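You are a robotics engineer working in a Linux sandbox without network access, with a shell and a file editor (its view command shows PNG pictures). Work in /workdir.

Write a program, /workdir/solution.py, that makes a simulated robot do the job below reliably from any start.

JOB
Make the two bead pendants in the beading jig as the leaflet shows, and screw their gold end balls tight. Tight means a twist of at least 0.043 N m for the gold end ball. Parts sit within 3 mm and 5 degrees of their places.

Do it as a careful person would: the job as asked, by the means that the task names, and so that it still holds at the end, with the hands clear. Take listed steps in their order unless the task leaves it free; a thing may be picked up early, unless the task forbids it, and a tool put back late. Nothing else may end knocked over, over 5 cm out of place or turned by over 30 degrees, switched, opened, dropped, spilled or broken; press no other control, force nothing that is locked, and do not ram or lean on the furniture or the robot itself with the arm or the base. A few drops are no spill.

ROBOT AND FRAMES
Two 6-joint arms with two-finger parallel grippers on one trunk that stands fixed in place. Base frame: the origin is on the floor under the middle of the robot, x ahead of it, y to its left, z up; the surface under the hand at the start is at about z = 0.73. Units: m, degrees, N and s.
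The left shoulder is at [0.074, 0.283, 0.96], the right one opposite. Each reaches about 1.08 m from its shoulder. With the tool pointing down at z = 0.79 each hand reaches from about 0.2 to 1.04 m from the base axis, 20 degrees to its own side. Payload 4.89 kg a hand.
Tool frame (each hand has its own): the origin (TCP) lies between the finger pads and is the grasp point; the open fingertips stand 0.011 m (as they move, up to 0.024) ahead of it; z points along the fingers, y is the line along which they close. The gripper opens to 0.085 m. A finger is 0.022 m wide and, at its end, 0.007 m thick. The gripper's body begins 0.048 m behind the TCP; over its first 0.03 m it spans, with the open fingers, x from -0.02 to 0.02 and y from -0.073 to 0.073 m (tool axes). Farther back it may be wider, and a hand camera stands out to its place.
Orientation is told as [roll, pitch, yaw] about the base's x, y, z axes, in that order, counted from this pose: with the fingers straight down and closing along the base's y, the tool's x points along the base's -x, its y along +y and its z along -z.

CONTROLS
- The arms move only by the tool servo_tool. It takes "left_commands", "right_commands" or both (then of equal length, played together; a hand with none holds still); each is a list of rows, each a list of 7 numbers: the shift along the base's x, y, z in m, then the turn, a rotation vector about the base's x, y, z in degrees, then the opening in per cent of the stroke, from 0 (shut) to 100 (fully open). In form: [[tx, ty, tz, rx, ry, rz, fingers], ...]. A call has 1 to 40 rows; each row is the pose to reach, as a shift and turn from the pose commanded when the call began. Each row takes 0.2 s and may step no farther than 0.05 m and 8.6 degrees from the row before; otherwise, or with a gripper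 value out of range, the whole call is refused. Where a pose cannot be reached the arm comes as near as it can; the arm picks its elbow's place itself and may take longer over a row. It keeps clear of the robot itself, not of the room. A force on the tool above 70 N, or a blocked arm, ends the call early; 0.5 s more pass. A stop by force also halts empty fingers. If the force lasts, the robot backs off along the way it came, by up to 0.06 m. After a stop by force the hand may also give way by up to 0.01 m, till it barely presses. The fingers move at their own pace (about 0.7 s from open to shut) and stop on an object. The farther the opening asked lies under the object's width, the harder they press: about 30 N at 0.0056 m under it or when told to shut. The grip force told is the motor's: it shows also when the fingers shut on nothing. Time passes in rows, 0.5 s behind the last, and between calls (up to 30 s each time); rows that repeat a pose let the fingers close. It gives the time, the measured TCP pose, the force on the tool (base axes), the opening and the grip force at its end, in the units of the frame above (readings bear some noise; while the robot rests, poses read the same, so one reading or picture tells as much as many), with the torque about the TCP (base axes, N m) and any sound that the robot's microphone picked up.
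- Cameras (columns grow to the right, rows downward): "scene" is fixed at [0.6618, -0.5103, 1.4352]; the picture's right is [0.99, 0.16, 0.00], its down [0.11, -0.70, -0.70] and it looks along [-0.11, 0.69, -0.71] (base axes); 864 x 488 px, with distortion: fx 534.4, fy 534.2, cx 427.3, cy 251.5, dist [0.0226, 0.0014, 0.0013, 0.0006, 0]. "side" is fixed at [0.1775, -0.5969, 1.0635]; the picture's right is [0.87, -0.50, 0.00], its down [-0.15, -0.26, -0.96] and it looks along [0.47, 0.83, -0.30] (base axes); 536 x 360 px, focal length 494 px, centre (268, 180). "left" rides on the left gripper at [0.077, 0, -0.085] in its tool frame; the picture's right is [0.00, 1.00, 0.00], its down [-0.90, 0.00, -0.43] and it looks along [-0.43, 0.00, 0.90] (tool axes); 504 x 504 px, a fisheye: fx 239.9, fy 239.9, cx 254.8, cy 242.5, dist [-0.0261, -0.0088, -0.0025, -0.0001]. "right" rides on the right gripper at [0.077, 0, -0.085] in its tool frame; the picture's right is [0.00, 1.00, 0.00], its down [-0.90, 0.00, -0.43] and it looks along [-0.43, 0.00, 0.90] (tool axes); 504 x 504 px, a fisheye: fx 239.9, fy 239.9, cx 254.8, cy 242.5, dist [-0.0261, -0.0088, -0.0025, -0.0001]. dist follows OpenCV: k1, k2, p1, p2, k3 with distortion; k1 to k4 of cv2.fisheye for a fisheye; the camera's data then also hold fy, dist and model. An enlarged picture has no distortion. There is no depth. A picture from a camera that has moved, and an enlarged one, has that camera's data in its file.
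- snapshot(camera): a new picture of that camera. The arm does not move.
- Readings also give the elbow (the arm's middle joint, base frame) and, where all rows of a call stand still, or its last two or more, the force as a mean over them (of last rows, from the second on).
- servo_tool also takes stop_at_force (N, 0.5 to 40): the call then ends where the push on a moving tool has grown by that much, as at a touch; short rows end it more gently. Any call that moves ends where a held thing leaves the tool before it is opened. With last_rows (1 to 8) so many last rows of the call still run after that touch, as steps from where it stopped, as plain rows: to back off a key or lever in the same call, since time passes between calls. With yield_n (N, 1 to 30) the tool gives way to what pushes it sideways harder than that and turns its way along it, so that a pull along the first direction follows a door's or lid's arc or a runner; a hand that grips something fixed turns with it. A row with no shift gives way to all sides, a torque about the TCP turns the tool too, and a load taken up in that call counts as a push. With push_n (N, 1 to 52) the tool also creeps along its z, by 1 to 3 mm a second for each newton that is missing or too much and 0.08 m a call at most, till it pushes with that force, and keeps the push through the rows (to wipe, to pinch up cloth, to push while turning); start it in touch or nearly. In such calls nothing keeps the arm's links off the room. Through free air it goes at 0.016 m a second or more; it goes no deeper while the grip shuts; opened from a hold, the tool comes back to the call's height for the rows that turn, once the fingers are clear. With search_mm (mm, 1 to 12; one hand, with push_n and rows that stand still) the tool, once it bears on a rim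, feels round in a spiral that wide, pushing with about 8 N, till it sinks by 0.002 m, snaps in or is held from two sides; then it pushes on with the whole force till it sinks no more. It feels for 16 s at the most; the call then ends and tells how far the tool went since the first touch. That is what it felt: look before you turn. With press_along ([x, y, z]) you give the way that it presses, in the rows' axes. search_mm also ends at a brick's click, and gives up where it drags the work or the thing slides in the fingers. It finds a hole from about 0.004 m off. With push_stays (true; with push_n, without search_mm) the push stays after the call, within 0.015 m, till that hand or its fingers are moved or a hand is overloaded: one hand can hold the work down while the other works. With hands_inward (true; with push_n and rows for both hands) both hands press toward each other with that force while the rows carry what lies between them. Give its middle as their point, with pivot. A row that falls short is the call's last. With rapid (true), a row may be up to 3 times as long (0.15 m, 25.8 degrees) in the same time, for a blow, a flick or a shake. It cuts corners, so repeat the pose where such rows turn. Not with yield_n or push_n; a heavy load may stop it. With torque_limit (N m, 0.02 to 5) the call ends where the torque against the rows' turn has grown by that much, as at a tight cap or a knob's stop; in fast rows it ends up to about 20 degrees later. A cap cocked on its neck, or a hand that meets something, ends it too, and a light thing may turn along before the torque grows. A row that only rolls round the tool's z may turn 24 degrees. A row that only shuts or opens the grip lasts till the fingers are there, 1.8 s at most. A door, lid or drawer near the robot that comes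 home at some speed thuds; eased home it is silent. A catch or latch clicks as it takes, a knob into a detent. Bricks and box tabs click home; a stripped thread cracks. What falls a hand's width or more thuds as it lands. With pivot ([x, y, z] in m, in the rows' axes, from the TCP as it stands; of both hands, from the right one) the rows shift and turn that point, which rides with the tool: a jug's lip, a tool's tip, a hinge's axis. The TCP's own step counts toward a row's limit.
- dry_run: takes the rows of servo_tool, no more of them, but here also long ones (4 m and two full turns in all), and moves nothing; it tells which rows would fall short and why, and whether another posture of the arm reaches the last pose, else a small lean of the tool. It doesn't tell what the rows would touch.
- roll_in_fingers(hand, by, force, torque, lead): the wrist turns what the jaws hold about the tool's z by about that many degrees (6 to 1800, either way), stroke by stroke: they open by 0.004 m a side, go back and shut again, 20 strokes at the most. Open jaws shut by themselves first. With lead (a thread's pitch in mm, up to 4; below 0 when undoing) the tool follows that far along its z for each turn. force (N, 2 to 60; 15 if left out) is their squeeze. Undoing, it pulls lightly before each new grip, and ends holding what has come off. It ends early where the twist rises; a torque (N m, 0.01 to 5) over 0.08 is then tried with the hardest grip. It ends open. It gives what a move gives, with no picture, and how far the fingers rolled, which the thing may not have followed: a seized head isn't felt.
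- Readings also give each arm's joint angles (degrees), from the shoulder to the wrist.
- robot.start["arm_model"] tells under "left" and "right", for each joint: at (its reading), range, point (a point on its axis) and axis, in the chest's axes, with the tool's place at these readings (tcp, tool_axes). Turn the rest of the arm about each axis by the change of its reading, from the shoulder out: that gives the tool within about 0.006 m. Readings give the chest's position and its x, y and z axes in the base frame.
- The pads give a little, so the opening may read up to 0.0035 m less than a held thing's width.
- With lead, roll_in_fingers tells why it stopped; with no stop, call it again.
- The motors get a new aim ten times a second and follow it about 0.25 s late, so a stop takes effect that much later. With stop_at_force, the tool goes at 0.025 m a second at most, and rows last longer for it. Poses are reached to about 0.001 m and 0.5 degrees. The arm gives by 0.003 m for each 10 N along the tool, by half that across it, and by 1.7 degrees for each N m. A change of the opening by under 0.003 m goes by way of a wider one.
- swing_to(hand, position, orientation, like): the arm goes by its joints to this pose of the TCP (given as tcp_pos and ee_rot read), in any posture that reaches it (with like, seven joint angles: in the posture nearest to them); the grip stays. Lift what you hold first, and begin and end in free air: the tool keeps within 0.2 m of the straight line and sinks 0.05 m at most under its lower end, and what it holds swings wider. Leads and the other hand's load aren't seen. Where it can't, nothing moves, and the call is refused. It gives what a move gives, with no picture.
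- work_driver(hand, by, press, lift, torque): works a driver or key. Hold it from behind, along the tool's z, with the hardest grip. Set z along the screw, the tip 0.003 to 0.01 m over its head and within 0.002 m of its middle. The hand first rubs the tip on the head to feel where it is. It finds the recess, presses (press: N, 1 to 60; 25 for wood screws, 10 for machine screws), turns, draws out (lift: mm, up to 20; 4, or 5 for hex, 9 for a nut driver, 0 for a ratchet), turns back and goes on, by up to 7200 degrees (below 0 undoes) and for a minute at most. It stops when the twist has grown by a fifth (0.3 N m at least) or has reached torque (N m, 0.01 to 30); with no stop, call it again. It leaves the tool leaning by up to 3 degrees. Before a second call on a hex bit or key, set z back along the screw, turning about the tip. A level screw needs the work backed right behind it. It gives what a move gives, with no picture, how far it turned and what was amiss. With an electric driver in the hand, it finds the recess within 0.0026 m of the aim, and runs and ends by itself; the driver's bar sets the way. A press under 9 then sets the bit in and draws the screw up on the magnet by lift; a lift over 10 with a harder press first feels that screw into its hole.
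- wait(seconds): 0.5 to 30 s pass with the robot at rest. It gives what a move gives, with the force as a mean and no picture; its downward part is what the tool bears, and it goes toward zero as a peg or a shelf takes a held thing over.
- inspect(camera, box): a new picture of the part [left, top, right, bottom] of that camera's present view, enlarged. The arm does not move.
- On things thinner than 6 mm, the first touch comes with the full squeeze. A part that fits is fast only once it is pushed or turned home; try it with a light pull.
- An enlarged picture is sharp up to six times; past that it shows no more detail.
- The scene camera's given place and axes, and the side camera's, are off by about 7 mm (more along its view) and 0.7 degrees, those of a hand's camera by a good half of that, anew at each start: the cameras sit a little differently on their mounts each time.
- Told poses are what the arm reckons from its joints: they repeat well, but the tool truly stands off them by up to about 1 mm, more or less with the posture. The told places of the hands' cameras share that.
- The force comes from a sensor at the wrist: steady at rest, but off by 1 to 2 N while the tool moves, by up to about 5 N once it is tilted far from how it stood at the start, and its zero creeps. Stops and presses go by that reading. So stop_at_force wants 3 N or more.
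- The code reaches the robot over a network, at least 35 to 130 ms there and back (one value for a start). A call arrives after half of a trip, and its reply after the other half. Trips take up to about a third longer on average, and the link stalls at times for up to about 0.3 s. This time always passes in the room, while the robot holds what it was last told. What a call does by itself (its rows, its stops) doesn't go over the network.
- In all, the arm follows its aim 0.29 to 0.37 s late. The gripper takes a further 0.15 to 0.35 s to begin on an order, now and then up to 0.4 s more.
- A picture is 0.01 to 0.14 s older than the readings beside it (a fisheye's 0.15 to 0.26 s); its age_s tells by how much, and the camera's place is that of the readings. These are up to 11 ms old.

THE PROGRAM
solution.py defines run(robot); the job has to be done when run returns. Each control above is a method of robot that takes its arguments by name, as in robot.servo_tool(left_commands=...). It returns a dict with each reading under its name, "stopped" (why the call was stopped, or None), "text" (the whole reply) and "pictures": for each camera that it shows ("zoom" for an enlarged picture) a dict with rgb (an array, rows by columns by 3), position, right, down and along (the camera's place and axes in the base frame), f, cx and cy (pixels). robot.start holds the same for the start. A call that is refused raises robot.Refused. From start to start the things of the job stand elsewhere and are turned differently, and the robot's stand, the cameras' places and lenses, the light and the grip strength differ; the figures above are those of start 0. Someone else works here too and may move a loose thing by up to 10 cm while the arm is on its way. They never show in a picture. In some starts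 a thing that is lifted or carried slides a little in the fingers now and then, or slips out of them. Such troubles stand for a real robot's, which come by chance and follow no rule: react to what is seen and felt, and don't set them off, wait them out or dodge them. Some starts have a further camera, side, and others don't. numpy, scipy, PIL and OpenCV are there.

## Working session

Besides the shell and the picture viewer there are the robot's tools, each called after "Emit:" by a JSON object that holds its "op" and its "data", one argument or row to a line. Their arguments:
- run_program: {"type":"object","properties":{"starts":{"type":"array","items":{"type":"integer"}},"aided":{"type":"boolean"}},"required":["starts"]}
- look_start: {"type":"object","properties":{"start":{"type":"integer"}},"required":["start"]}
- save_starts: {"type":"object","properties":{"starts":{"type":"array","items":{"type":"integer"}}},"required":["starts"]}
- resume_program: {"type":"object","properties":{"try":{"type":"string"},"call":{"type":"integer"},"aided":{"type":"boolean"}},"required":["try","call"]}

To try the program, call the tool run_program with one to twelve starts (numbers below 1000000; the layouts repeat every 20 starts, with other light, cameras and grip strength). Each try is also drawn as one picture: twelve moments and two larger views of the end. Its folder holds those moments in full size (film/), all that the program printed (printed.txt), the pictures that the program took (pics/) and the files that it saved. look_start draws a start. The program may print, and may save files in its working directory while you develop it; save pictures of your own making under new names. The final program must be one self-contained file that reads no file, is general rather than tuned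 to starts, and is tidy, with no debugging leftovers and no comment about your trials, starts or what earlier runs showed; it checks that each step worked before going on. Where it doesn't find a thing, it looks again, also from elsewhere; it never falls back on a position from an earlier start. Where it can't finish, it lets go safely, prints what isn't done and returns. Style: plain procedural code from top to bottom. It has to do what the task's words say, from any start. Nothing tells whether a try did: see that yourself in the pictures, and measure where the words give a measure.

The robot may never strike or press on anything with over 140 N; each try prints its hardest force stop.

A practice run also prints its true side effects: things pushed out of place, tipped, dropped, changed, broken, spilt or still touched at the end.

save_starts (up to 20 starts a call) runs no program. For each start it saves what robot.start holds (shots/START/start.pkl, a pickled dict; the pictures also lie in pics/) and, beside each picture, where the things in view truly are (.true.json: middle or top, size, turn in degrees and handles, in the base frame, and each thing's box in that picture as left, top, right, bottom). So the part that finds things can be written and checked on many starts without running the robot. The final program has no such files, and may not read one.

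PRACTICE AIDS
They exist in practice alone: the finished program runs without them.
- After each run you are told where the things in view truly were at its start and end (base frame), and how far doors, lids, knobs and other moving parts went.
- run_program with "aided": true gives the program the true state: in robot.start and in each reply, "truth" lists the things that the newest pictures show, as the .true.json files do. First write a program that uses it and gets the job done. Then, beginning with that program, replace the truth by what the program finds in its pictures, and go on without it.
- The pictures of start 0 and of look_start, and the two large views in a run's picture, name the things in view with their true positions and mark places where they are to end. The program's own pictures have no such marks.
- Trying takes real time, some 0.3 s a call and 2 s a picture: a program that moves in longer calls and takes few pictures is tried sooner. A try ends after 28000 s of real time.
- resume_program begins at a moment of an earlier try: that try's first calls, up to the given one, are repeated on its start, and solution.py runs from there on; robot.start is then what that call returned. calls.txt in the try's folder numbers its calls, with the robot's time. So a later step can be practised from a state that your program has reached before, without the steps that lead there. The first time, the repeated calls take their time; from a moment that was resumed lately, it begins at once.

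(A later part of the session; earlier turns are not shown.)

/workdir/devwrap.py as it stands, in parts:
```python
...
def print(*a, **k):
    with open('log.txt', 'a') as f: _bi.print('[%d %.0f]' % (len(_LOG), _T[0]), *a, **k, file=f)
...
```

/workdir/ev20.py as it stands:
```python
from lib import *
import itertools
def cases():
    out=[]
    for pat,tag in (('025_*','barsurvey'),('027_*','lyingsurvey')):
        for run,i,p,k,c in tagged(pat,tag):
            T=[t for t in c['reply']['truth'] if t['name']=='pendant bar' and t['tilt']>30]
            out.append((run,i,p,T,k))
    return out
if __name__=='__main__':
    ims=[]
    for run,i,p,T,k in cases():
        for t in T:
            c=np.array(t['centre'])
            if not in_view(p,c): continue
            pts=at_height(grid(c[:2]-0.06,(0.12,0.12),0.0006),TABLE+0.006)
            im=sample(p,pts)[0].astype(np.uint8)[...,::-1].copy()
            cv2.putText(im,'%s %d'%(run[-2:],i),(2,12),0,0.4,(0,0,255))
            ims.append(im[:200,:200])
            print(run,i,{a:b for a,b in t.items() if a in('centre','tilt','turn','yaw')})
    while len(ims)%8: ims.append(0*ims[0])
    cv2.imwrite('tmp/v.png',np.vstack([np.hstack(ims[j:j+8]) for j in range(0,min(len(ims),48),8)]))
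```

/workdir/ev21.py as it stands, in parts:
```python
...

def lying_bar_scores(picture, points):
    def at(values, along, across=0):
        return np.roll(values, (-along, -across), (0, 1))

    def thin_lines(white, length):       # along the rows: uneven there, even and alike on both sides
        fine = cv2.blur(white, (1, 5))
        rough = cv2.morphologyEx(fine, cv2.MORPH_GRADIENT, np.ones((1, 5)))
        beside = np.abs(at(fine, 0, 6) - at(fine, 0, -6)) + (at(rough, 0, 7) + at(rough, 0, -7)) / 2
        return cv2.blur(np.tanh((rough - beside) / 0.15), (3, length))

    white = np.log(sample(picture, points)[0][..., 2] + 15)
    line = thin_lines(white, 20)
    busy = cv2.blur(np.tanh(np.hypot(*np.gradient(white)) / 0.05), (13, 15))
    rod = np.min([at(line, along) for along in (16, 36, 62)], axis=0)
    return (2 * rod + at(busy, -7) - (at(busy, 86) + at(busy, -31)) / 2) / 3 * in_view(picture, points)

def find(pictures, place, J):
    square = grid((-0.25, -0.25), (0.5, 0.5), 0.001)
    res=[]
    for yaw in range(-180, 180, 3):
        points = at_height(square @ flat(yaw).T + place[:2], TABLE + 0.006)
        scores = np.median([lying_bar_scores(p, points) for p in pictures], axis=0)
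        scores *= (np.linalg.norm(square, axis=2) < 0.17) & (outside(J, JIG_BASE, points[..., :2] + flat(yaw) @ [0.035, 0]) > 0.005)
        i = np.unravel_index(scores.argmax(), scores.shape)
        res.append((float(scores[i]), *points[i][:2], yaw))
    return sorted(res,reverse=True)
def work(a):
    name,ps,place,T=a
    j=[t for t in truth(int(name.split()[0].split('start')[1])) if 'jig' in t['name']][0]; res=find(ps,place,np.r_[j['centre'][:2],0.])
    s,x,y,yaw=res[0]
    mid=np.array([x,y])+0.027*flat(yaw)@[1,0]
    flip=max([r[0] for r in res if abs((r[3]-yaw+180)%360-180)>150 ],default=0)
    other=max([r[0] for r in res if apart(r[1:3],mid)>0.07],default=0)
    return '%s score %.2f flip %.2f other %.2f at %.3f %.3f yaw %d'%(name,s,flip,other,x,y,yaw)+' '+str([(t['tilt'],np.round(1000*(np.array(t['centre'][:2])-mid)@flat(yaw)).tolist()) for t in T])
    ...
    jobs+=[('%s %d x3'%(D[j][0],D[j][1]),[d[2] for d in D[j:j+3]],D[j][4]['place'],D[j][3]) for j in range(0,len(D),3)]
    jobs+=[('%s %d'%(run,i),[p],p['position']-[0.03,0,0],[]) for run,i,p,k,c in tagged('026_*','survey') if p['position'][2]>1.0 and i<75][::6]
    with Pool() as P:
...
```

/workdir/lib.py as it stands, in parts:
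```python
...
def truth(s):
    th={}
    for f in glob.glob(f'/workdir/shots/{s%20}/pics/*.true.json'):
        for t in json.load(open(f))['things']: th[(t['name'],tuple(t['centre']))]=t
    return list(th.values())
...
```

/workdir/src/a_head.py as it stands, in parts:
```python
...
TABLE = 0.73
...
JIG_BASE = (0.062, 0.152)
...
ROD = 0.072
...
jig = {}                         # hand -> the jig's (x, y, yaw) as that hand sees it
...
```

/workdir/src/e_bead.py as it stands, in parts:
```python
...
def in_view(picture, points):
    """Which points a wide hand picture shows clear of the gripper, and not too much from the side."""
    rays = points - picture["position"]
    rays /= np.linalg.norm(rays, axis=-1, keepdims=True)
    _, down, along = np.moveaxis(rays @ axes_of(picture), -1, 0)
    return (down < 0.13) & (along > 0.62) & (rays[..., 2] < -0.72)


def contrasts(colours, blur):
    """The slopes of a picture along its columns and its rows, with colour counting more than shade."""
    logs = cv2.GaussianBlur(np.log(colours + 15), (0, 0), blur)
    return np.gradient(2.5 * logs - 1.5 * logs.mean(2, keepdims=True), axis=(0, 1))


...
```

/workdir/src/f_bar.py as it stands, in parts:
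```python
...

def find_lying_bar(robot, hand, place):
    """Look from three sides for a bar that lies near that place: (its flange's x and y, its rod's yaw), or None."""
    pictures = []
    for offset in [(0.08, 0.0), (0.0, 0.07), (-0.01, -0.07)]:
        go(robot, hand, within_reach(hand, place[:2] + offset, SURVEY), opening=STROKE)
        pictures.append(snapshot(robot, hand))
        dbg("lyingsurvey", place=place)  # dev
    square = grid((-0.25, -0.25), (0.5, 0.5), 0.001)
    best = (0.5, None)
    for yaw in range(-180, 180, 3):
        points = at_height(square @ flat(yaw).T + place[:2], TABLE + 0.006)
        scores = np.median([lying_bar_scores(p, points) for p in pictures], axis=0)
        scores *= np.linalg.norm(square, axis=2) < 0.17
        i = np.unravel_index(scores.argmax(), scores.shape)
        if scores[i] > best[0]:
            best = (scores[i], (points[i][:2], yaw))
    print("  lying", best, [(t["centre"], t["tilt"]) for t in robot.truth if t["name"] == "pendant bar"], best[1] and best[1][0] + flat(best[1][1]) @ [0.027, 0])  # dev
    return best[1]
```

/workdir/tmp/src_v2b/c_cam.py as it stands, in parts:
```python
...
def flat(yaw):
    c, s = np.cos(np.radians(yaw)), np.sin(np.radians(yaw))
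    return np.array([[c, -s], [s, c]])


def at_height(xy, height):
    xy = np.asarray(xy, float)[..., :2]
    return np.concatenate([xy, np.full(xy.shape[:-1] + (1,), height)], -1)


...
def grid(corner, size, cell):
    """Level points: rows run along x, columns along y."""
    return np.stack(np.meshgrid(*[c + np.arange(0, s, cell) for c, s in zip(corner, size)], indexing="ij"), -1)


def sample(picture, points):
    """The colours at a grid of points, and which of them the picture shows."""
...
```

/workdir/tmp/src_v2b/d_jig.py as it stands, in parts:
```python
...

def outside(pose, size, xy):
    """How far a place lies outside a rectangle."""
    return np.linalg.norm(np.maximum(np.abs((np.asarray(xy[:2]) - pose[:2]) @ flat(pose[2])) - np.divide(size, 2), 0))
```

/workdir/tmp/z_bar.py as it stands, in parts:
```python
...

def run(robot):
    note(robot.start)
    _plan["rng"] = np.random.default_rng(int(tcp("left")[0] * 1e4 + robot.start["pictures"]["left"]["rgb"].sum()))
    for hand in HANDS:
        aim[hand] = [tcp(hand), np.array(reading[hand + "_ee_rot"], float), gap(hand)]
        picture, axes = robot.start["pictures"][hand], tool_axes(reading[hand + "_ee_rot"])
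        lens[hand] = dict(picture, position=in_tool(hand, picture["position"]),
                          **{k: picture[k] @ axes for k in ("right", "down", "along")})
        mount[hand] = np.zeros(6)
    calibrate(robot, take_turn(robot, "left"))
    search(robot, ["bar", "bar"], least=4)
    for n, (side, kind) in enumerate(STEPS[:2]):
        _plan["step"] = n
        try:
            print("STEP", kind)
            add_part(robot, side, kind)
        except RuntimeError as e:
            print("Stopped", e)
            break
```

```bash
cd /workdir; python3 - <<'E'
s=open('ev21.py').read()
s=s.replace("j=[t for t in truth(int(name.split()[0].split('start')[1])) if 'jig' in t['name']][0]; res=find(ps,place,np.r_[j['centre'][:2],0.])","L=int(name.split()[0].split('start')[1])%20; res=find(ps,place,np.r_[0.638+0.1*(L in (2,14,15,18,19)),0.096+0.1*(L in (5,17)),0.])")
open('ev21.py','w').write(s)
E
time python3 ev21.py
```

```text
025_start55 38 score 0.25 flip 0.22 other 0.20 at 0.651 -0.014 yaw -111 [(95, [-329.0, 126.0])]
025_start55 57 score 0.25 flip 0.23 other 0.23 at 0.653 -0.018 yaw -99 [(95, [-299.0, 184.0]), (95, [-215.0, 143.0])]
025_start60 37 score 0.76 flip 0.58 other 0.24 at 0.565 0.196 yaw -159 [(95, [7.0, -2.0])]
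025_start60 56 score 0.76 flip 0.59 other 0.22 at 0.564 0.197 yaw -156 [(95, [14.0, -80.0]), (95, [5.0, -3.0])]
025_start61 50 score 0.22 flip 0.21 other 0.18 at 0.618 -0.037 yaw -30 [(95, [-162.0, 274.0])]
025_start62 38 score 0.68 flip 0.48 other 0.21 at 0.744 0.201 yaw -42 [(95, [6.0, 2.0])]
025_start62 57 score 0.56 flip 0.24 other 0.22 at 0.687 0.114 yaw 150 [(95, [1.0, 2.0]), (95, [-66.0, -100.0])]
025_start63 38 score 0.44 flip 0.37 other 0.20 at 0.593 0.225 yaw -60 [(88, [29.0, -3.0])]
025_start63 57 score 0.26 flip 0.17 other 0.20 at 0.632 0.173 yaw 123 [(120, [-90.0, -7.0]), (88, [-17.0, 10.0])]
027_start55 70 x3 score 0.68 flip 0.54 other 0.24 at 0.747 0.223 yaw 81 [(95, [-2.0, 0.0])]
027_start60 72 x3 score 0.41 flip 0.36 other 0.22 at 0.607 0.193 yaw 108 [(64, [5.0, 3.0])]
027_start60 88 x3 score 0.79 flip 0.61 other 0.21 at 0.401 -0.003 yaw -177 [(95, [5.0, 0.0])]
027_start60 104 x3 score 0.71 flip 0.51 other 0.19 at 0.387 0.099 yaw -63 [(95, [4.0, 1.0])]
027_start60 202 x3 score 0.66 flip 0.38 other 0.22 at 0.558 0.184 yaw -174 [(95, [7.0, -2.0])]
027_start60 218 x3 score 0.75 flip 0.45 other 0.20 at 0.376 0.118 yaw -63 [(95, [2.0, 0.0])]
027_start62 68 x3 score 0.22 flip 0.19 other 0.22 at 0.805 0.051 yaw -84 [(95, [-229.0, -68.0])]
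026_start64 28 score 0.34 flip 0.24 other 0.19 at 0.667 0.299 yaw -102 []
026_start65 54 score 0.25 flip 0.19 other 0.10 at 0.558 0.128 yaw -96 []
026_start67 28 score 0.24 flip 0.18 other 0.21 at 0.526 0.116 yaw -105 []
026_start75 54 score 0.25 flip 0.18 other 0.22 at 0.658 -0.013 yaw -18 []
026_start77 28 score 0.20 flip 0.17 other 0.20 at 0.595 0.358 yaw 168 []
026_start78 54 score 0.25 flip 0.20 other 0.19 at 0.648 0.017 yaw -30 []
026_start80 28 score 0.33 flip 0.32 other 0.23 at 0.591 0.307 yaw -72 []
026_start81 54 score 0.22 flip 0.22 other 0.20 at 0.550 0.055 yaw 126 []
real	1m48.961s
user	2m52.726s
sys	0m22.195s
```

```bash
cd /workdir; python3 - <<'E'
s=open('ev21.py').read()
s=s.replace("line = thin_lines(white, 20)","line = thin_lines(white, 32)")
s=s.replace("rod = np.min([at(line, along) for along in (16, 36, 62)], axis=0)","rod = np.minimum(at(line, 20), at(line, 54))")
s=s.replace("at(busy, -7) - (at(busy, 86) + at(busy, -31)) / 2","at(busy, -7) - (at(busy, 84) + at(busy, -27)) / 2")
s=s.replace("< 0.17)","< 0.2)").replace("[::6]","[::9]")
open('ev21.py','w').write(s)
E
time python3 ev21.py
```

```text
025_start55 38 score 0.24 flip 0.21 other 0.20 at 0.653 -0.015 yaw -69 [(95, [-168.0, 294.0])]
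025_start55 57 score 0.53 flip 0.24 other 0.25 at 0.792 0.159 yaw -27 [(95, [20.0, 95.0]), (95, [7.0, 2.0])]
025_start60 37 score 0.76 flip 0.61 other 0.24 at 0.563 0.195 yaw -159 [(95, [5.0, -2.0])]
025_start60 56 score 0.75 flip 0.59 other 0.69 at 0.561 0.196 yaw -156 [(95, [11.0, -80.0]), (95, [2.0, -3.0])]
025_start61 50 score 0.21 flip 0.21 other 0.20 at 0.619 -0.038 yaw -27 [(95, [-149.0, 282.0])]
025_start62 38 score 0.69 flip 0.55 other 0.23 at 0.746 0.200 yaw -42 [(95, [4.0, 2.0])]
025_start62 57 score 0.66 flip 0.57 other 0.57 at 0.746 0.200 yaw -42 [(95, [-40.0, -111.0]), (95, [4.0, 2.0])]
025_start63 38 score 0.39 flip 0.29 other 0.22 at 0.594 0.223 yaw -60 [(88, [27.0, -3.0])]
025_start63 57 score 0.32 flip 0.30 other 0.22 at 0.596 0.230 yaw -60 [(120, [104.0, 13.0]), (88, [32.0, -8.0])]
027_start55 70 x3 score 0.65 flip 0.56 other 0.24 at 0.748 0.225 yaw 81 [(95, [-4.0, 0.0])]
027_start60 72 x3 score 0.50 flip 0.47 other 0.20 at 0.582 0.263 yaw -69 [(64, [16.0, -4.0])]
027_start60 88 x3 score 0.79 flip 0.64 other 0.19 at 0.398 -0.003 yaw -177 [(95, [2.0, 0.0])]
027_start60 104 x3 score 0.74 flip 0.55 other 0.17 at 0.385 0.096 yaw -60 [(95, [2.0, 1.0])]
027_start60 202 x3 score 0.66 flip 0.42 other 0.21 at 0.554 0.183 yaw -174 [(95, [3.0, -2.0])]
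027_start60 218 x3 score 0.76 flip 0.49 other 0.19 at 0.374 0.118 yaw -63 [(95, [3.0, 1.0])]
027_start62 68 x3 score 0.23 flip 0.18 other 0.21 at 0.710 0.272 yaw -78 [(95, [2.0, 1.0])]
026_start64 28 score 0.38 flip 0.37 other 0.19 at 0.657 0.250 yaw 75 []
026_start66 42 score 0.38 flip 0.20 other 0.22 at 0.538 -0.232 yaw -90 []
026_start75 54 score 0.25 flip 0.21 other 0.22 at 0.660 -0.011 yaw -3 []
026_start77 58 score 0.21 flip 0.21 other 0.21 at 0.550 0.337 yaw 117 []
026_start80 28 score 0.36 flip 0.31 other 0.22 at 0.592 0.305 yaw -72 []
026_start94 42 score 0.30 flip 0.22 other 0.22 at 0.679 -0.242 yaw 0 []
real	1m34.668s
user	2m49.771s
sys	0m12.031s
```

```bash
cd /workdir; python3 - <<'E'
from ev21 import *
C=[c for c in cases() if (c[0],c[1]) in (('027_start62',68),('027_start62',70),('025_start61',50),('027_start55',70))]
ims=[]
for run,i,p,T,k in C:
    c=np.array(T[0]['centre']); yaw={'027_start62':102,'025_start61':110,'027_start55':81}[run]
    pts=at_height(grid((-0.06,-0.02),(0.12,0.04),0.001)@flat(yaw).T+c[:2],TABLE+0.006)
    col=sample(p,pts)[0]; w=np.log(col[...,2]+15)
    print(run,i); print(np.round((w[55:95].mean(0)-np.median(w))[10:31],2))
    print(np.round((np.log(col[...,0]+15)[55:95].mean(0)-np.median(np.log(col[...,0]+15)))[10:31],2))
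    ims.append(cv2.resize(col.astype(np.uint8)[...,::-1],None,fx=6,fy=6))
cv2.imwrite('tmp/v.png',np.hstack(ims))
E
```

```text
025_start61 50
[-0.28 -0.24 -0.21 -0.19 -0.18 -0.19 -0.2  -0.19 -0.15 -0.1  -0.12 -0.19 -0.22 -0.19 -0.12 -0.07 -0.04 -0.02 -0.01  0.01  0.03]
[-0.25 -0.22 -0.21 -0.19 -0.18 -0.19 -0.18 -0.15 -0.09 -0.03 -0.05 -0.12 -0.18 -0.17 -0.12 -0.08 -0.06 -0.05 -0.03 -0.02  0.01]
027_start55 70
[-0.07 -0.07 -0.08 -0.08 -0.09 -0.1  -0.12 -0.17 -0.2  -0.12  0.09  0.18  0.06 -0.07 -0.08 -0.05 -0.03 -0.02 -0.    0.02  0.04]
[-0.07 -0.07 -0.08 -0.09 -0.09 -0.1  -0.11 -0.13 -0.13 -0.02  0.19  0.26  0.13 -0.01 -0.05 -0.04 -0.03 -0.02 -0.01  0.02  0.04]
027_start62 68
[-0.03 -0.05 -0.07 -0.1  -0.1  -0.09 -0.04 -0.06 -0.1  -0.11 -0.15 -0.19 -0.22 -0.22 -0.23 -0.24 -0.26 -0.27 -0.28 -0.27 -0.26]
[-0.05 -0.07 -0.09 -0.1  -0.09 -0.05  0.03  0.04  0.01 -0.02 -0.08 -0.15 -0.19 -0.19 -0.16 -0.13 -0.11 -0.08 -0.05 -0.01  0.01]
027_start62 70
[ 0.04  0.03  0.02 -0.   -0.03 -0.07 -0.09 -0.1  -0.11 -0.16 -0.21 -0.25 -0.28 -0.3  -0.3  -0.31 -0.33 -0.34 -0.34 -0.34 -0.33]
[ 0.    0.   -0.01 -0.03 -0.05 -0.06 -0.05 -0.03 -0.01 -0.05 -0.12 -0.18 -0.21 -0.21 -0.19 -0.15 -0.12 -0.09 -0.06 -0.04 -0.02]
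```

View /workdir/tmp/v.png

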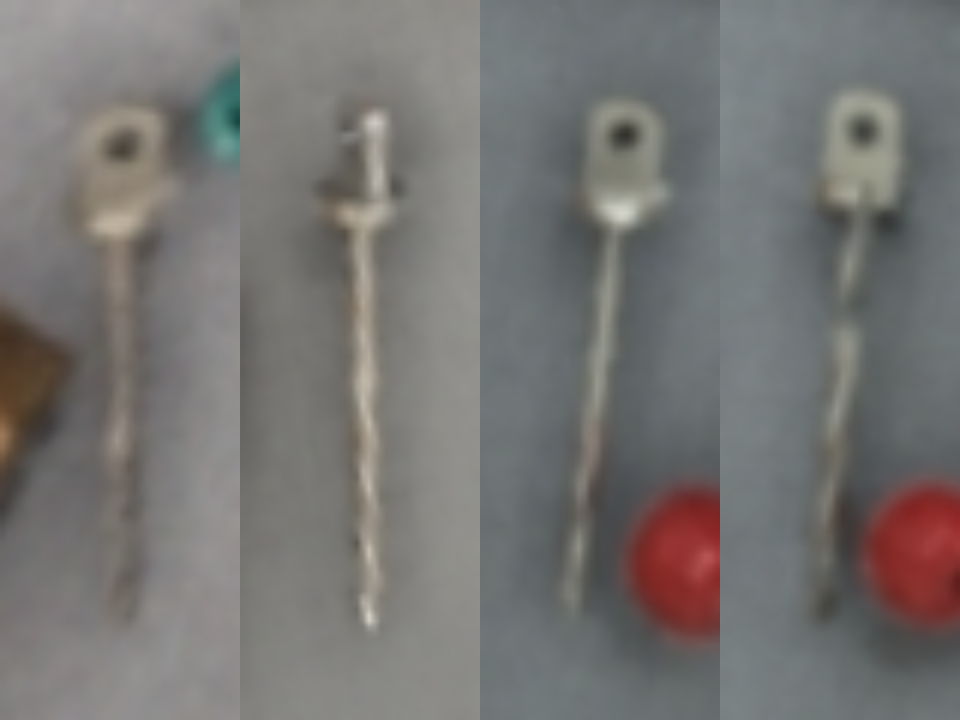

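```bash
cd /workdir; python3 - <<'E'
s=open('ev21.py').read()
a=s.index('def lying_bar_scores'); b=s.index('def find(')
s=s[:a]+'''def lying_bar_scores(picture, points):
    def at(values, along, across=0):
        return np.roll(values, (-along, -across), (0, 1))

    along, across = contrasts(sample(picture, points)[0], 0.7)
    slope = cv2.blur(across, (1, 7))
    turns = cv2.blur(np.linalg.norm(slope, axis=2), (9, 1)) - np.linalg.norm(cv2.blur(slope, (9, 1)), axis=2)
    line = cv2.blur(np.tanh((turns - (at(turns, 0, 9) + at(turns, 0, -9)) / 2) / 0.025), (3, 32))
    busy = cv2.blur(np.tanh(np.linalg.norm(np.dstack([along, across]), axis=2) / 0.1), (13, 15))
    rod = np.minimum(at(line, 20), at(line, 54))
    return (2 * rod + at(busy, -7) - (at(busy, 84) + at(busy, -27)) / 2) / 3 * in_view(picture, points)

'''+s[b:]
open('ev21.py','w').write(s)
E
time python3 ev21.py
```

```text
025_start55 38 score 0.83 flip 0.65 other 0.65 at 0.778 0.245 yaw 66 [(95, [-8.0, -100.0])]
025_start55 57 score 0.75 flip 0.36 other 0.61 at 0.799 0.156 yaw -27 [(95, [13.0, 94.0]), (95, [-0.0, 1.0])]
025_start60 37 score 0.82 flip 0.73 other 0.52 at 0.560 0.195 yaw -159 [(95, [2.0, -1.0])]
025_start60 56 score 0.82 flip 0.73 other 0.82 at 0.520 0.257 yaw -174 [(95, [-1.0, 1.0]), (95, [-33.0, 72.0])]
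025_start61 50 score 0.54 flip 0.49 other 0.47 at 0.611 -0.096 yaw -66 [(95, [-349.0, 172.0])]
025_start62 38 score 0.77 flip 0.75 other 0.69 at 0.747 0.203 yaw -45 [(95, [5.0, 1.0])]
025_start62 57 score 0.82 flip 0.79 other 0.79 at 0.689 0.109 yaw 147 [(95, [5.0, 0.0]), (95, [-55.0, -105.0])]
025_start63 38 score 0.75 flip 0.68 other 0.60 at 0.594 0.225 yaw -60 [(88, [29.0, -4.0])]
025_start63 57 score 0.70 flip 0.63 other 0.59 at 0.595 0.229 yaw -60 [(120, [104.0, 14.0]), (88, [32.0, -7.0])]
027_start55 70 x3 score 0.89 flip 0.80 other 0.59 at 0.746 0.222 yaw 81 [(95, [-1.0, -1.0])]
027_start60 72 x3 score 0.74 flip 0.74 other 0.47 at 0.582 0.252 yaw -66 [(64, [5.0, -2.0])]
027_start60 88 x3 score 0.87 flip 0.82 other 0.54 at 0.398 -0.004 yaw -177 [(95, [2.0, -1.0])]
027_start60 104 x3 score 0.83 flip 0.79 other 0.54 at 0.386 0.095 yaw -60 [(95, [1.0, 1.0])]
027_start60 202 x3 score 0.85 flip 0.71 other 0.45 at 0.557 0.186 yaw -171 [(95, [6.0, -2.0])]
027_start60 218 x3 score 0.86 flip 0.69 other 0.57 at 0.374 0.121 yaw -63 [(95, [5.0, 0.0])]
027_start62 68 x3 score 0.75 flip 0.72 other 0.57 at 0.721 0.217 yaw 99 [(95, [-0.0, -0.0])]
026_start64 28 score 0.79 flip 0.78 other 0.57 at 0.665 0.288 yaw -105 []
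026_start66 42 score 0.82 flip 0.66 other 0.79 at 0.539 -0.234 yaw -96 []
026_start75 54 score 0.57 flip 0.56 other 0.45 at 0.537 0.058 yaw 90 []
026_start77 58 score 0.52 flip 0.48 other 0.48 at 0.593 0.443 yaw 87 []
026_start80 28 score 0.76 flip 0.76 other 0.64 at 0.612 0.252 yaw 111 []
026_start94 42 score 0.75 flip 0.49 other 0.70 at 0.737 -0.216 yaw -87 []
real	2m19.570s
user	4m13.746s
sys	0m19.201s
```

```bash
cd /workdir; python3 - <<'E'
s=open('ev21.py').read()
s=s.replace("    return (2 * rod + at(busy, -7) - (at(busy, 84) + at(busy, -27)) / 2) / 3 * in_view(picture, points)","    return (rod + at(busy, -7) - (at(busy, 60) + at(busy, 84) + at(busy, -27)) / 3) / 2 * in_view(picture, points)")
s=s.replace("jobs+=[('%s %d'%(run,i),[p],p['position']-[0.03,0,0],[])","_=[('%s %d'%(run,i),[p],p['position']-[0.03,0,0],[])")
open('ev21.py','w').write(s)
E
time python3 ev21.py
```

```text
025_start55 38 score 0.69 flip 0.64 other 0.64 at 0.778 0.245 yaw 66 [(95, [-8.0, -100.0])]
025_start55 57 score 0.64 flip 0.54 other 0.61 at 0.634 0.238 yaw 114 [(95, [-140.0, -215.0]), (95, [-189.0, -135.0])]
025_start60 37 score 0.69 flip 0.56 other 0.48 at 0.559 0.195 yaw -159 [(95, [1.0, -1.0])]
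025_start60 56 score 0.70 flip 0.56 other 0.68 at 0.560 0.195 yaw -159 [(95, [14.0, -78.0]), (95, [2.0, -1.0])]
025_start61 50 score 0.53 flip 0.51 other 0.49 at 0.513 0.018 yaw 93 [(95, [216.0, -138.0])]
025_start62 38 score 0.61 flip 0.61 other 0.60 at 0.819 0.142 yaw 147 [(95, [36.0, -6.0])]
025_start62 57 score 0.71 flip 0.64 other 0.64 at 0.690 0.109 yaw 150 [(95, [6.0, -1.0]), (95, [-61.0, -103.0])]
025_start63 38 score 0.60 flip 0.56 other 0.50 at 0.593 0.225 yaw -57 [(88, [29.0, -6.0])]
025_start63 57 score 0.59 flip 0.51 other 0.54 at 0.593 0.230 yaw -54 [(120, [106.0, 1.0]), (88, [32.0, -12.0])]
027_start55 70 x3 score 0.76 flip 0.60 other 0.60 at 0.746 0.222 yaw 81 [(95, [-1.0, -1.0])]
027_start60 72 x3 score 0.58 flip 0.57 other 0.48 at 0.583 0.251 yaw -66 [(64, [4.0, -2.0])]
027_start60 88 x3 score 0.74 flip 0.63 other 0.48 at 0.398 -0.004 yaw -177 [(95, [2.0, -1.0])]
027_start60 104 x3 score 0.68 flip 0.60 other 0.47 at 0.389 0.094 yaw -63 [(95, [-2.0, 1.0])]
027_start60 202 x3 score 0.72 flip 0.56 other 0.44 at 0.557 0.186 yaw -171 [(95, [6.0, -2.0])]
027_start60 218 x3 score 0.72 flip 0.53 other 0.50 at 0.372 0.121 yaw -60 [(95, [6.0, 0.0])]
027_start62 68 x3 score 0.61 flip 0.60 other 0.47 at 0.708 0.272 yaw -75 [(95, [2.0, 1.0])]
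real	2m3.164s
user	3m31.563s
sys	0m16.328s
```

```bash
cd /workdir; python3 - <<'E'
s=open('src/f_bar.py').read()
a=s.index('def lying_bar_scores'); b=s.index('def find_lying_bar')
s=s[:a]+'''def lying_bar_scores(picture, points):
    """How well a bar fits with its flange at each point of a millimetre grid and its rod along the grid's rows."""
    def at(values, along, across=0):
        return np.roll(values, (-along, -across), (0, 1))

    along, across = contrasts(sample(picture, points)[0], 0.7)
    slope = cv2.blur(across, (1, 7))         # it changes its sign across a thin line, but not across a border
    thin = cv2.blur(np.linalg.norm(slope, axis=2), (9, 1)) - np.linalg.norm(cv2.blur(slope, (9, 1)), axis=2)
    line = cv2.blur(np.tanh((thin - (at(thin, 0, 9) + at(thin, 0, -9)) / 2) / 0.025), (3, 32))
    busy = cv2.blur(np.tanh(np.linalg.norm(np.dstack([along, across]), axis=2) / 0.1), (13, 15))
    rod, eye, beyond = np.minimum(at(line, 17), at(line, 51)), at(busy, -10), (at(busy, 81) + at(busy, -30)) / 2
    return (2 * rod + eye - beyond) / 3 * in_view(picture, points)


'''+s[b:]
s=s.replace("""    square = grid((-0.25, -0.25), (0.5, 0.5), 0.001)
    best = (0.5, None)""","""    square = grid((-0.26, -0.26), (0.52, 0.52), 0.001)
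    best = (0.65, None)""")
s=s.replace("""        scores *= np.linalg.norm(square, axis=2) < 0.17
""","""        scores *= np.linalg.norm(square, axis=2) < 0.18
        scores *= outside(jig[hand], JIG_BASE, points[..., :2] + flat(yaw) @ [ROD / 2, 0]) > 0.005
""")
open('src/f_bar.py','w').write(s)
s=open('src/d_jig.py').read()
a=s.index('def outside(')
s=s[:a]+'''def outside(pose, size, xy):
    """How far places lie outside a rectangle."""
    beyond = np.abs((np.asarray(xy)[..., :2] - pose[:2]) @ flat(pose[2])) - np.divide(size, 2)
    return np.linalg.norm(np.maximum(beyond, 0), axis=-1)
'''
open('src/d_jig.py','w').write(s)
E
sed -i 's/^def run(robot):$/def run(robot):/' tmp/z_bar.py; ./build.sh tmp/z_bar.py; cat devwrap.py | head -70
```

```text
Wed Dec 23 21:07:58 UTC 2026


# ---- development only
import pickle as _pk, builtins as _bi, traceback as _tb, time as _time
np.set_printoptions(precision=4, suppress=True, linewidth=200)
_LOG = []
_T = [0.0]
def print(*a, **k):
    with open('log.txt', 'a') as f: _bi.print('[%d %.0f]' % (len(_LOG), _T[0]), *a, **k, file=f)
def dbg(tag, **k):
    _LOG[-1].setdefault('dbg', []).append((tag, k))
class _Wrap:
    def __init__(s, r): s.truth = []; s._r = r; s.start = r.start; s.Refused = r.Refused
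    def __getattr__(s, name):
        def call(**kw):
            r = getattr(s._r, name)(**kw)
            _T[0] = r.get('time_s', _T[0])
            if r.get('truth') is not None: s.truth = r['truth']
            _LOG.append(dict(name=name, kw=kw, reading=dict(reading), lens={h: l['position'] for h, l in lens.items()}, mount={h: m.copy() for h, m in mount.items()},
                             reply={k: v for k, v in r.items() if k != 'pictures'},
                             cams={c: {k: v for k, v in p.items() if k != 'rgb'} for c, p in r.get('pictures', {}).items()}))
            odd = [x for x in r.get('text', '').split('\n') if x and not x.startswith(('left', 'right', 'chest', 'time_s', 'head')) and name in ('servo_tool', 'wait')]
            if odd:
                h = 'left' if 'left_commands' in kw else 'right'
                print('   *', h, r.get(h + '_tcp_pos'), r.get(h + '_finger_gap'), r.get(h + '_contact_force'), ' | '.join(x[:110] for x in odd))
            return r
        return call
_run = run
def run(robot):
    try: _run(_Wrap(robot))
    except Exception: print(_tb.format_exc()); _bi.print(_tb.format_exc()[-600:])
    finally: _pk.dump(_LOG, open('calls.pkl', 'wb'))
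def true_in_hand(robot, hand, near=None):
    T = getattr(robot, 'truth', None)
    if not T: return ''
    T = [t for t in T if t['name'][-4:] in ('bead', 'ball', ' bar')]
    if not T: return ''
    if near is not None:
        t = min(T, key=lambda t: apart(t['centre'], near)); return 'TRUE %s %s tilt %s yaw %s' % (t['name'][:6], t['centre'], t['tilt'], t['yaw'])
    t = min(T, key=lambda t: np.linalg.norm(t['centre'] - in_room(hand, np.array([0, 0, 0.02]))))
    return 'TRUE %s %s tilt %s yaw %s' % (t['name'][:6], np.round(in_tool(hand, np.array(t['centre'])) * 1000, 1), t.get('tilt'), t.get('yaw'))
```

Emit:
{"op": "run_program", "data": {
  "starts": [62,55,61,63],
  "aided": true
}}

```text
start 62: the program ran to its end; ended at 455 s after 585 calls; force stops 0; side effects: none; picture: runs/028_start62/film.png
truly, at the start (base frame, m): pendant bar middle [0.776, 0.302, 0.783], turned -82.0 degrees; silver spacer bead middle [0.489, -0.085, 0.735], turned -52.0 degrees; teal barrel bead middle [0.72, 0.38, 0.737], turned 96.0 degrees; cream round bead middle [0.636, -0.044, 0.739], turned 50.0 degrees; teal barrel bead middle [0.633, 0.347, 0.737], turned 31.0 degrees; silver spacer bead middle [0.576, 0.014, 0.735], turned -19.0 degrees; pendant bar middle [0.783, 0.255, 0.783], turned -82.0 degrees; black drum bead middle [0.651, 0.247, 0.736], turned 138.0 degrees; orange round bead middle [0.821, 0.139, 0.738], turned -120.0 degrees; red melon bead middle [0.704, 0.267, 0.739], turned -91.0 degrees; blue barrel bead middle [0.752, -0.021, 0.739], turned -138.0 degrees; gold end ball middle [0.806, 0.058, 0.737], turned -77.0 degrees; gold end ball middle [0.632, 0.107, 0.737], turned -93.0 degrees; green round bead middle [0.713,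 -0.099, 0.738], turned -90.0 degrees; copper sheet middle [0.668, -0.283, 0.747], turned -90.0 degrees; purple barrel bead middle [0.643, 0.168, 0.737], turned -90.0 degrees
truly, at the end (base frame, m): pendant bar middle [0.747, 0.267, 0.735], turned -166.0 degrees; silver spacer bead middle [0.489, -0.085, 0.735], turned -52.0 degrees; teal barrel bead middle [0.72, 0.38, 0.737], turned 96.0 degrees; cream round bead middle [0.636, -0.044, 0.739], turned 50.0 degrees; teal barrel bead middle [0.633, 0.347, 0.737], turned 31.0 degrees; silver spacer bead middle [0.576, 0.014, 0.735], turned -19.0 degrees; pendant bar middle [0.738, 0.132, 0.79], turned -90.0 degrees; black drum bead middle [0.651, 0.247, 0.736], turned 138.0 degrees; orange round bead middle [0.821, 0.139, 0.738], turned -120.0 degrees; red melon bead middle [0.703, 0.268, 0.739], turned -91.0 degrees; blue barrel bead middle [0.752, -0.021, 0.739], turned -138.0 degrees; gold end ball middle [0.806, 0.058, 0.737], turned -77.0 degrees; gold end ball middle [0.632, 0.107, 0.737], turned -93.0 degrees; green round bead middle [0.713, -0.099, 0.738], turned -90.0 degrees; copper sheet middle [0.668, -0.283, 0.747], turned -90.0 degrees; plate rest middle [0.718, -0.283, 0.738], turned -90.0 degrees

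start 55: the program ran to its end; ended at 718 s after 451 calls; force stops 0; side effects: none; picture: runs/028_start55/film.png
truly, at the start (base frame, m): pendant bar middle [0.822, 0.284, 0.783], turned -116.0 degrees; silver spacer bead middle [0.577, 0.007, 0.735], turned 151.0 degrees; teal barrel bead middle [0.561, 0.302, 0.737], turned 82.0 degrees; cream round bead middle [0.542, 0.049, 0.739], turned 123.0 degrees; teal barrel bead middle [0.618, 0.274, 0.737], turned 113.0 degrees; silver spacer bead middle [0.548, -0.048, 0.735], turned 106.0 degrees; pendant bar middle [0.801, 0.24, 0.783], turned -116.0 degrees; black drum bead middle [0.813, 0.048, 0.736], turned 18.0 degrees; orange round bead middle [0.636, 0.233, 0.738], turned -160.0 degrees; red melon bead middle [0.453, 0.129, 0.739], turned 179.0 degrees; blue barrel bead middle [0.786, -0.025, 0.739], turned 80.0 degrees; gold end ball middle [0.753, 0.365, 0.737], turned 156.0 degrees; gold end ball middle [0.653, -0.011, 0.737], turned -52.0 degrees; green round bead middle [0.713, -0.099, 0.738], turned -90.0 degrees; copper sheet middle [0.668, -0.283, 0.747], turned -90.0 degrees; plate rest middle [0.718, -0.283, 0.738], turned -90.0 degrees
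truly, at the end (base frame, m): pendant bar middle [0.81, 0.286, 0.783], turned -69.0 degrees; silver spacer bead middle [0.577, 0.007, 0.735], turned 151.0 degrees; teal barrel bead middle [0.561, 0.302, 0.737], turned 82.0 degrees; cream round bead middle [0.542, 0.049, 0.739], turned 123.0 degrees; teal barrel bead middle [0.618, 0.274, 0.737], turned 113.0 degrees; silver spacer bead middle [0.548, -0.048, 0.735], turned 106.0 degrees; pendant bar middle [0.738, 0.133, 0.79], turned -90.0 degrees; black drum bead middle [0.813, 0.048, 0.736], turned 18.0 degrees; orange round bead middle [0.636, 0.233, 0.738], turned -160.0 degrees; red melon bead middle [0.453, 0.129, 0.739], turned 179.0 degrees; blue barrel bead middle [0.786, -0.025, 0.739], turned 80.0 degrees; gold end ball middle [0.753, 0.365, 0.737], turned 156.0 degrees; gold end ball middle [0.653, -0.011, 0.737], turned -52.0 degrees; findings block middle [0.803, 0.264, 0.741], turned -110.0 degrees; bead pattern card middle [0.905, 0.465, 0.856], turned -102.0 degrees; pendant leaflet middle [0.98, 0.109, 0.863], turned -92.0 degrees

start 61: the program ran to its end; ended at 572 s after 619 calls; force stops 0; side effects: none; picture: runs/028_start61/film.png
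truly, at the start (base frame, m): pendant bar middle [0.684, 0.339, 0.783], turned -103.0 degrees; silver spacer bead middle [0.555, 0.05, 0.735], turned 33.0 degrees; teal barrel bead middle [0.631, 0.219, 0.737], turned 61.0 degrees; cream round bead middle [0.538, -0.03, 0.739], turned -143.0 degrees; teal barrel bead middle [0.403, 0.234, 0.737], turned -13.0 degrees; silver spacer bead middle [0.506, 0.059, 0.735], turned -74.0 degrees; pendant bar middle [0.673, 0.292, 0.783], turned -103.0 degrees; black drum bead middle [0.567, -0.179, 0.736], turned -130.0 degrees; orange round bead middle [0.513, 0.016, 0.738], turned 10.0 degrees; red melon bead middle [0.479, -0.038, 0.739], turned -165.0 degrees; blue barrel bead middle [0.639, -0.158, 0.739], turned -127.0 degrees; gold end ball middle [0.614, -0.037, 0.737], turned -92.0 degrees; gold end ball middle [0.592, 0.153, 0.737], turned -88.0 degrees; findings block middle [0.678, 0.315, 0.741], turned -103.0 degrees; bead pattern card middle [0.838, 0.482, 0.856], turned -99.0 degrees; green round bead middle [0.613, -0.099, 0.738], turned -90.0 degrees
truly, at the end (base frame, m): pendant bar middle [0.638, 0.133, 0.79], turned -90.0 degrees; silver spacer bead middle [0.555, 0.05, 0.735], turned 33.0 degrees; teal barrel bead middle [0.63, 0.219, 0.737], turned 62.0 degrees; cream round bead middle [0.538, -0.03, 0.739], turned -143.0 degrees; teal barrel bead middle [0.403, 0.234, 0.737], turned -13.0 degrees; silver spacer bead middle [0.506, 0.059, 0.735], turned -74.0 degrees; pendant bar middle [0.728, 0.203, 0.735], turned 78.0 degrees; black drum bead middle [0.567, -0.179, 0.736], turned -130.0 degrees; orange round bead middle [0.513, 0.016, 0.738], turned 10.0 degrees; red melon bead middle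 [0.479, -0.038, 0.739], turned -165.0 degrees; blue barrel bead middle [0.639, -0.158, 0.739], turned -127.0 degrees; gold end ball middle [0.614, -0.037, 0.737], turned -92.0 degrees; gold end ball middle [0.592, 0.153, 0.737], turned -88.0 degrees; brass thumb nut middle [0.543, -0.463, 0.738], turned -90.0 degrees; green round bead middle [0.613, -0.099, 0.738], turned -90.0 degrees; copper sheet middle [0.568, -0.283, 0.747], turned -90.0 degrees

start 63: the program ran to its end; ended at 451 s after 216 calls; force stops 0; side effects: none; picture: runs/028_start63/film.png
truly, at the start (base frame, m): pendant bar middle [0.558, 0.267, 0.783], turned -55.0 degrees; silver spacer bead middle [0.572, 0.093, 0.735], turned -90.0 degrees; teal barrel bead middle [0.737, 0.329, 0.737], turned -88.0 degrees; cream round bead middle [0.726, 0.188, 0.739], turned 136.0 degrees; teal barrel bead middle [0.58, 0.015, 0.737], turned -141.0 degrees; silver spacer bead middle [0.531, -0.046, 0.735], turned -142.0 degrees; pendant bar middle [0.585, 0.228, 0.783], turned -55.0 degrees; black drum bead middle [0.547, -0.105, 0.736], turned -28.0 degrees; orange round bead middle [0.481, 0.239, 0.738], turned -25.0 degrees; red melon bead middle [0.719, 0.113, 0.739], turned -22.0 degrees; blue barrel bead middle [0.439, -0.067, 0.739], turned 159.0 degrees; gold end ball middle [0.511, 0.045, 0.737], turned 112.0 degrees; gold end ball middle [0.691, -0.011, 0.737], turned -127.0 degrees; bead pattern card middle [0.809, 0.474, 0.856], turned -74.0 degrees; green round bead middle [0.613, -0.099, 0.738], turned -90.0 degrees; findings block middle [0.571, 0.247, 0.741], turned -55.0 degrees
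truly, at the end (base frame, m): pendant bar middle [0.638, 0.06, 0.79], turned 93.0 degrees; silver spacer bead middle [0.572, 0.093, 0.735], turned -90.0 degrees; teal barrel bead middle [0.737, 0.329, 0.737], turned -88.0 degrees; cream round bead middle [0.726, 0.188, 0.739], turned 136.0 degrees; teal barrel bead middle [0.58, 0.015, 0.737], turned -141.0 degrees; silver spacer bead middle [0.531, -0.046, 0.735], turned -142.0 degrees; pendant bar middle [0.638, 0.132, 0.79], turned -87.0 degrees; black drum bead middle [0.547, -0.105, 0.736], turned -28.0 degrees; orange round bead middle [0.481, 0.239, 0.738], turned -25.0 degrees; red melon bead middle [0.719, 0.113, 0.739], turned -22.0 degrees; blue barrel bead middle [0.439, -0.067, 0.739], turned 159.0 degrees; gold end ball middle [0.511, 0.045, 0.737], turned 112.0 degrees; gold end ball middle [0.691, -0.011, 0.737], turned -127.0 degrees; purple barrel bead middle [0.543, 0.168, 0.737], turned -90.0 degrees; green round bead middle [0.613, -0.099, 0.738], turned -90.0 degrees; findings block middle [0.571, 0.247, 0.741], turned -55.0 degrees
```

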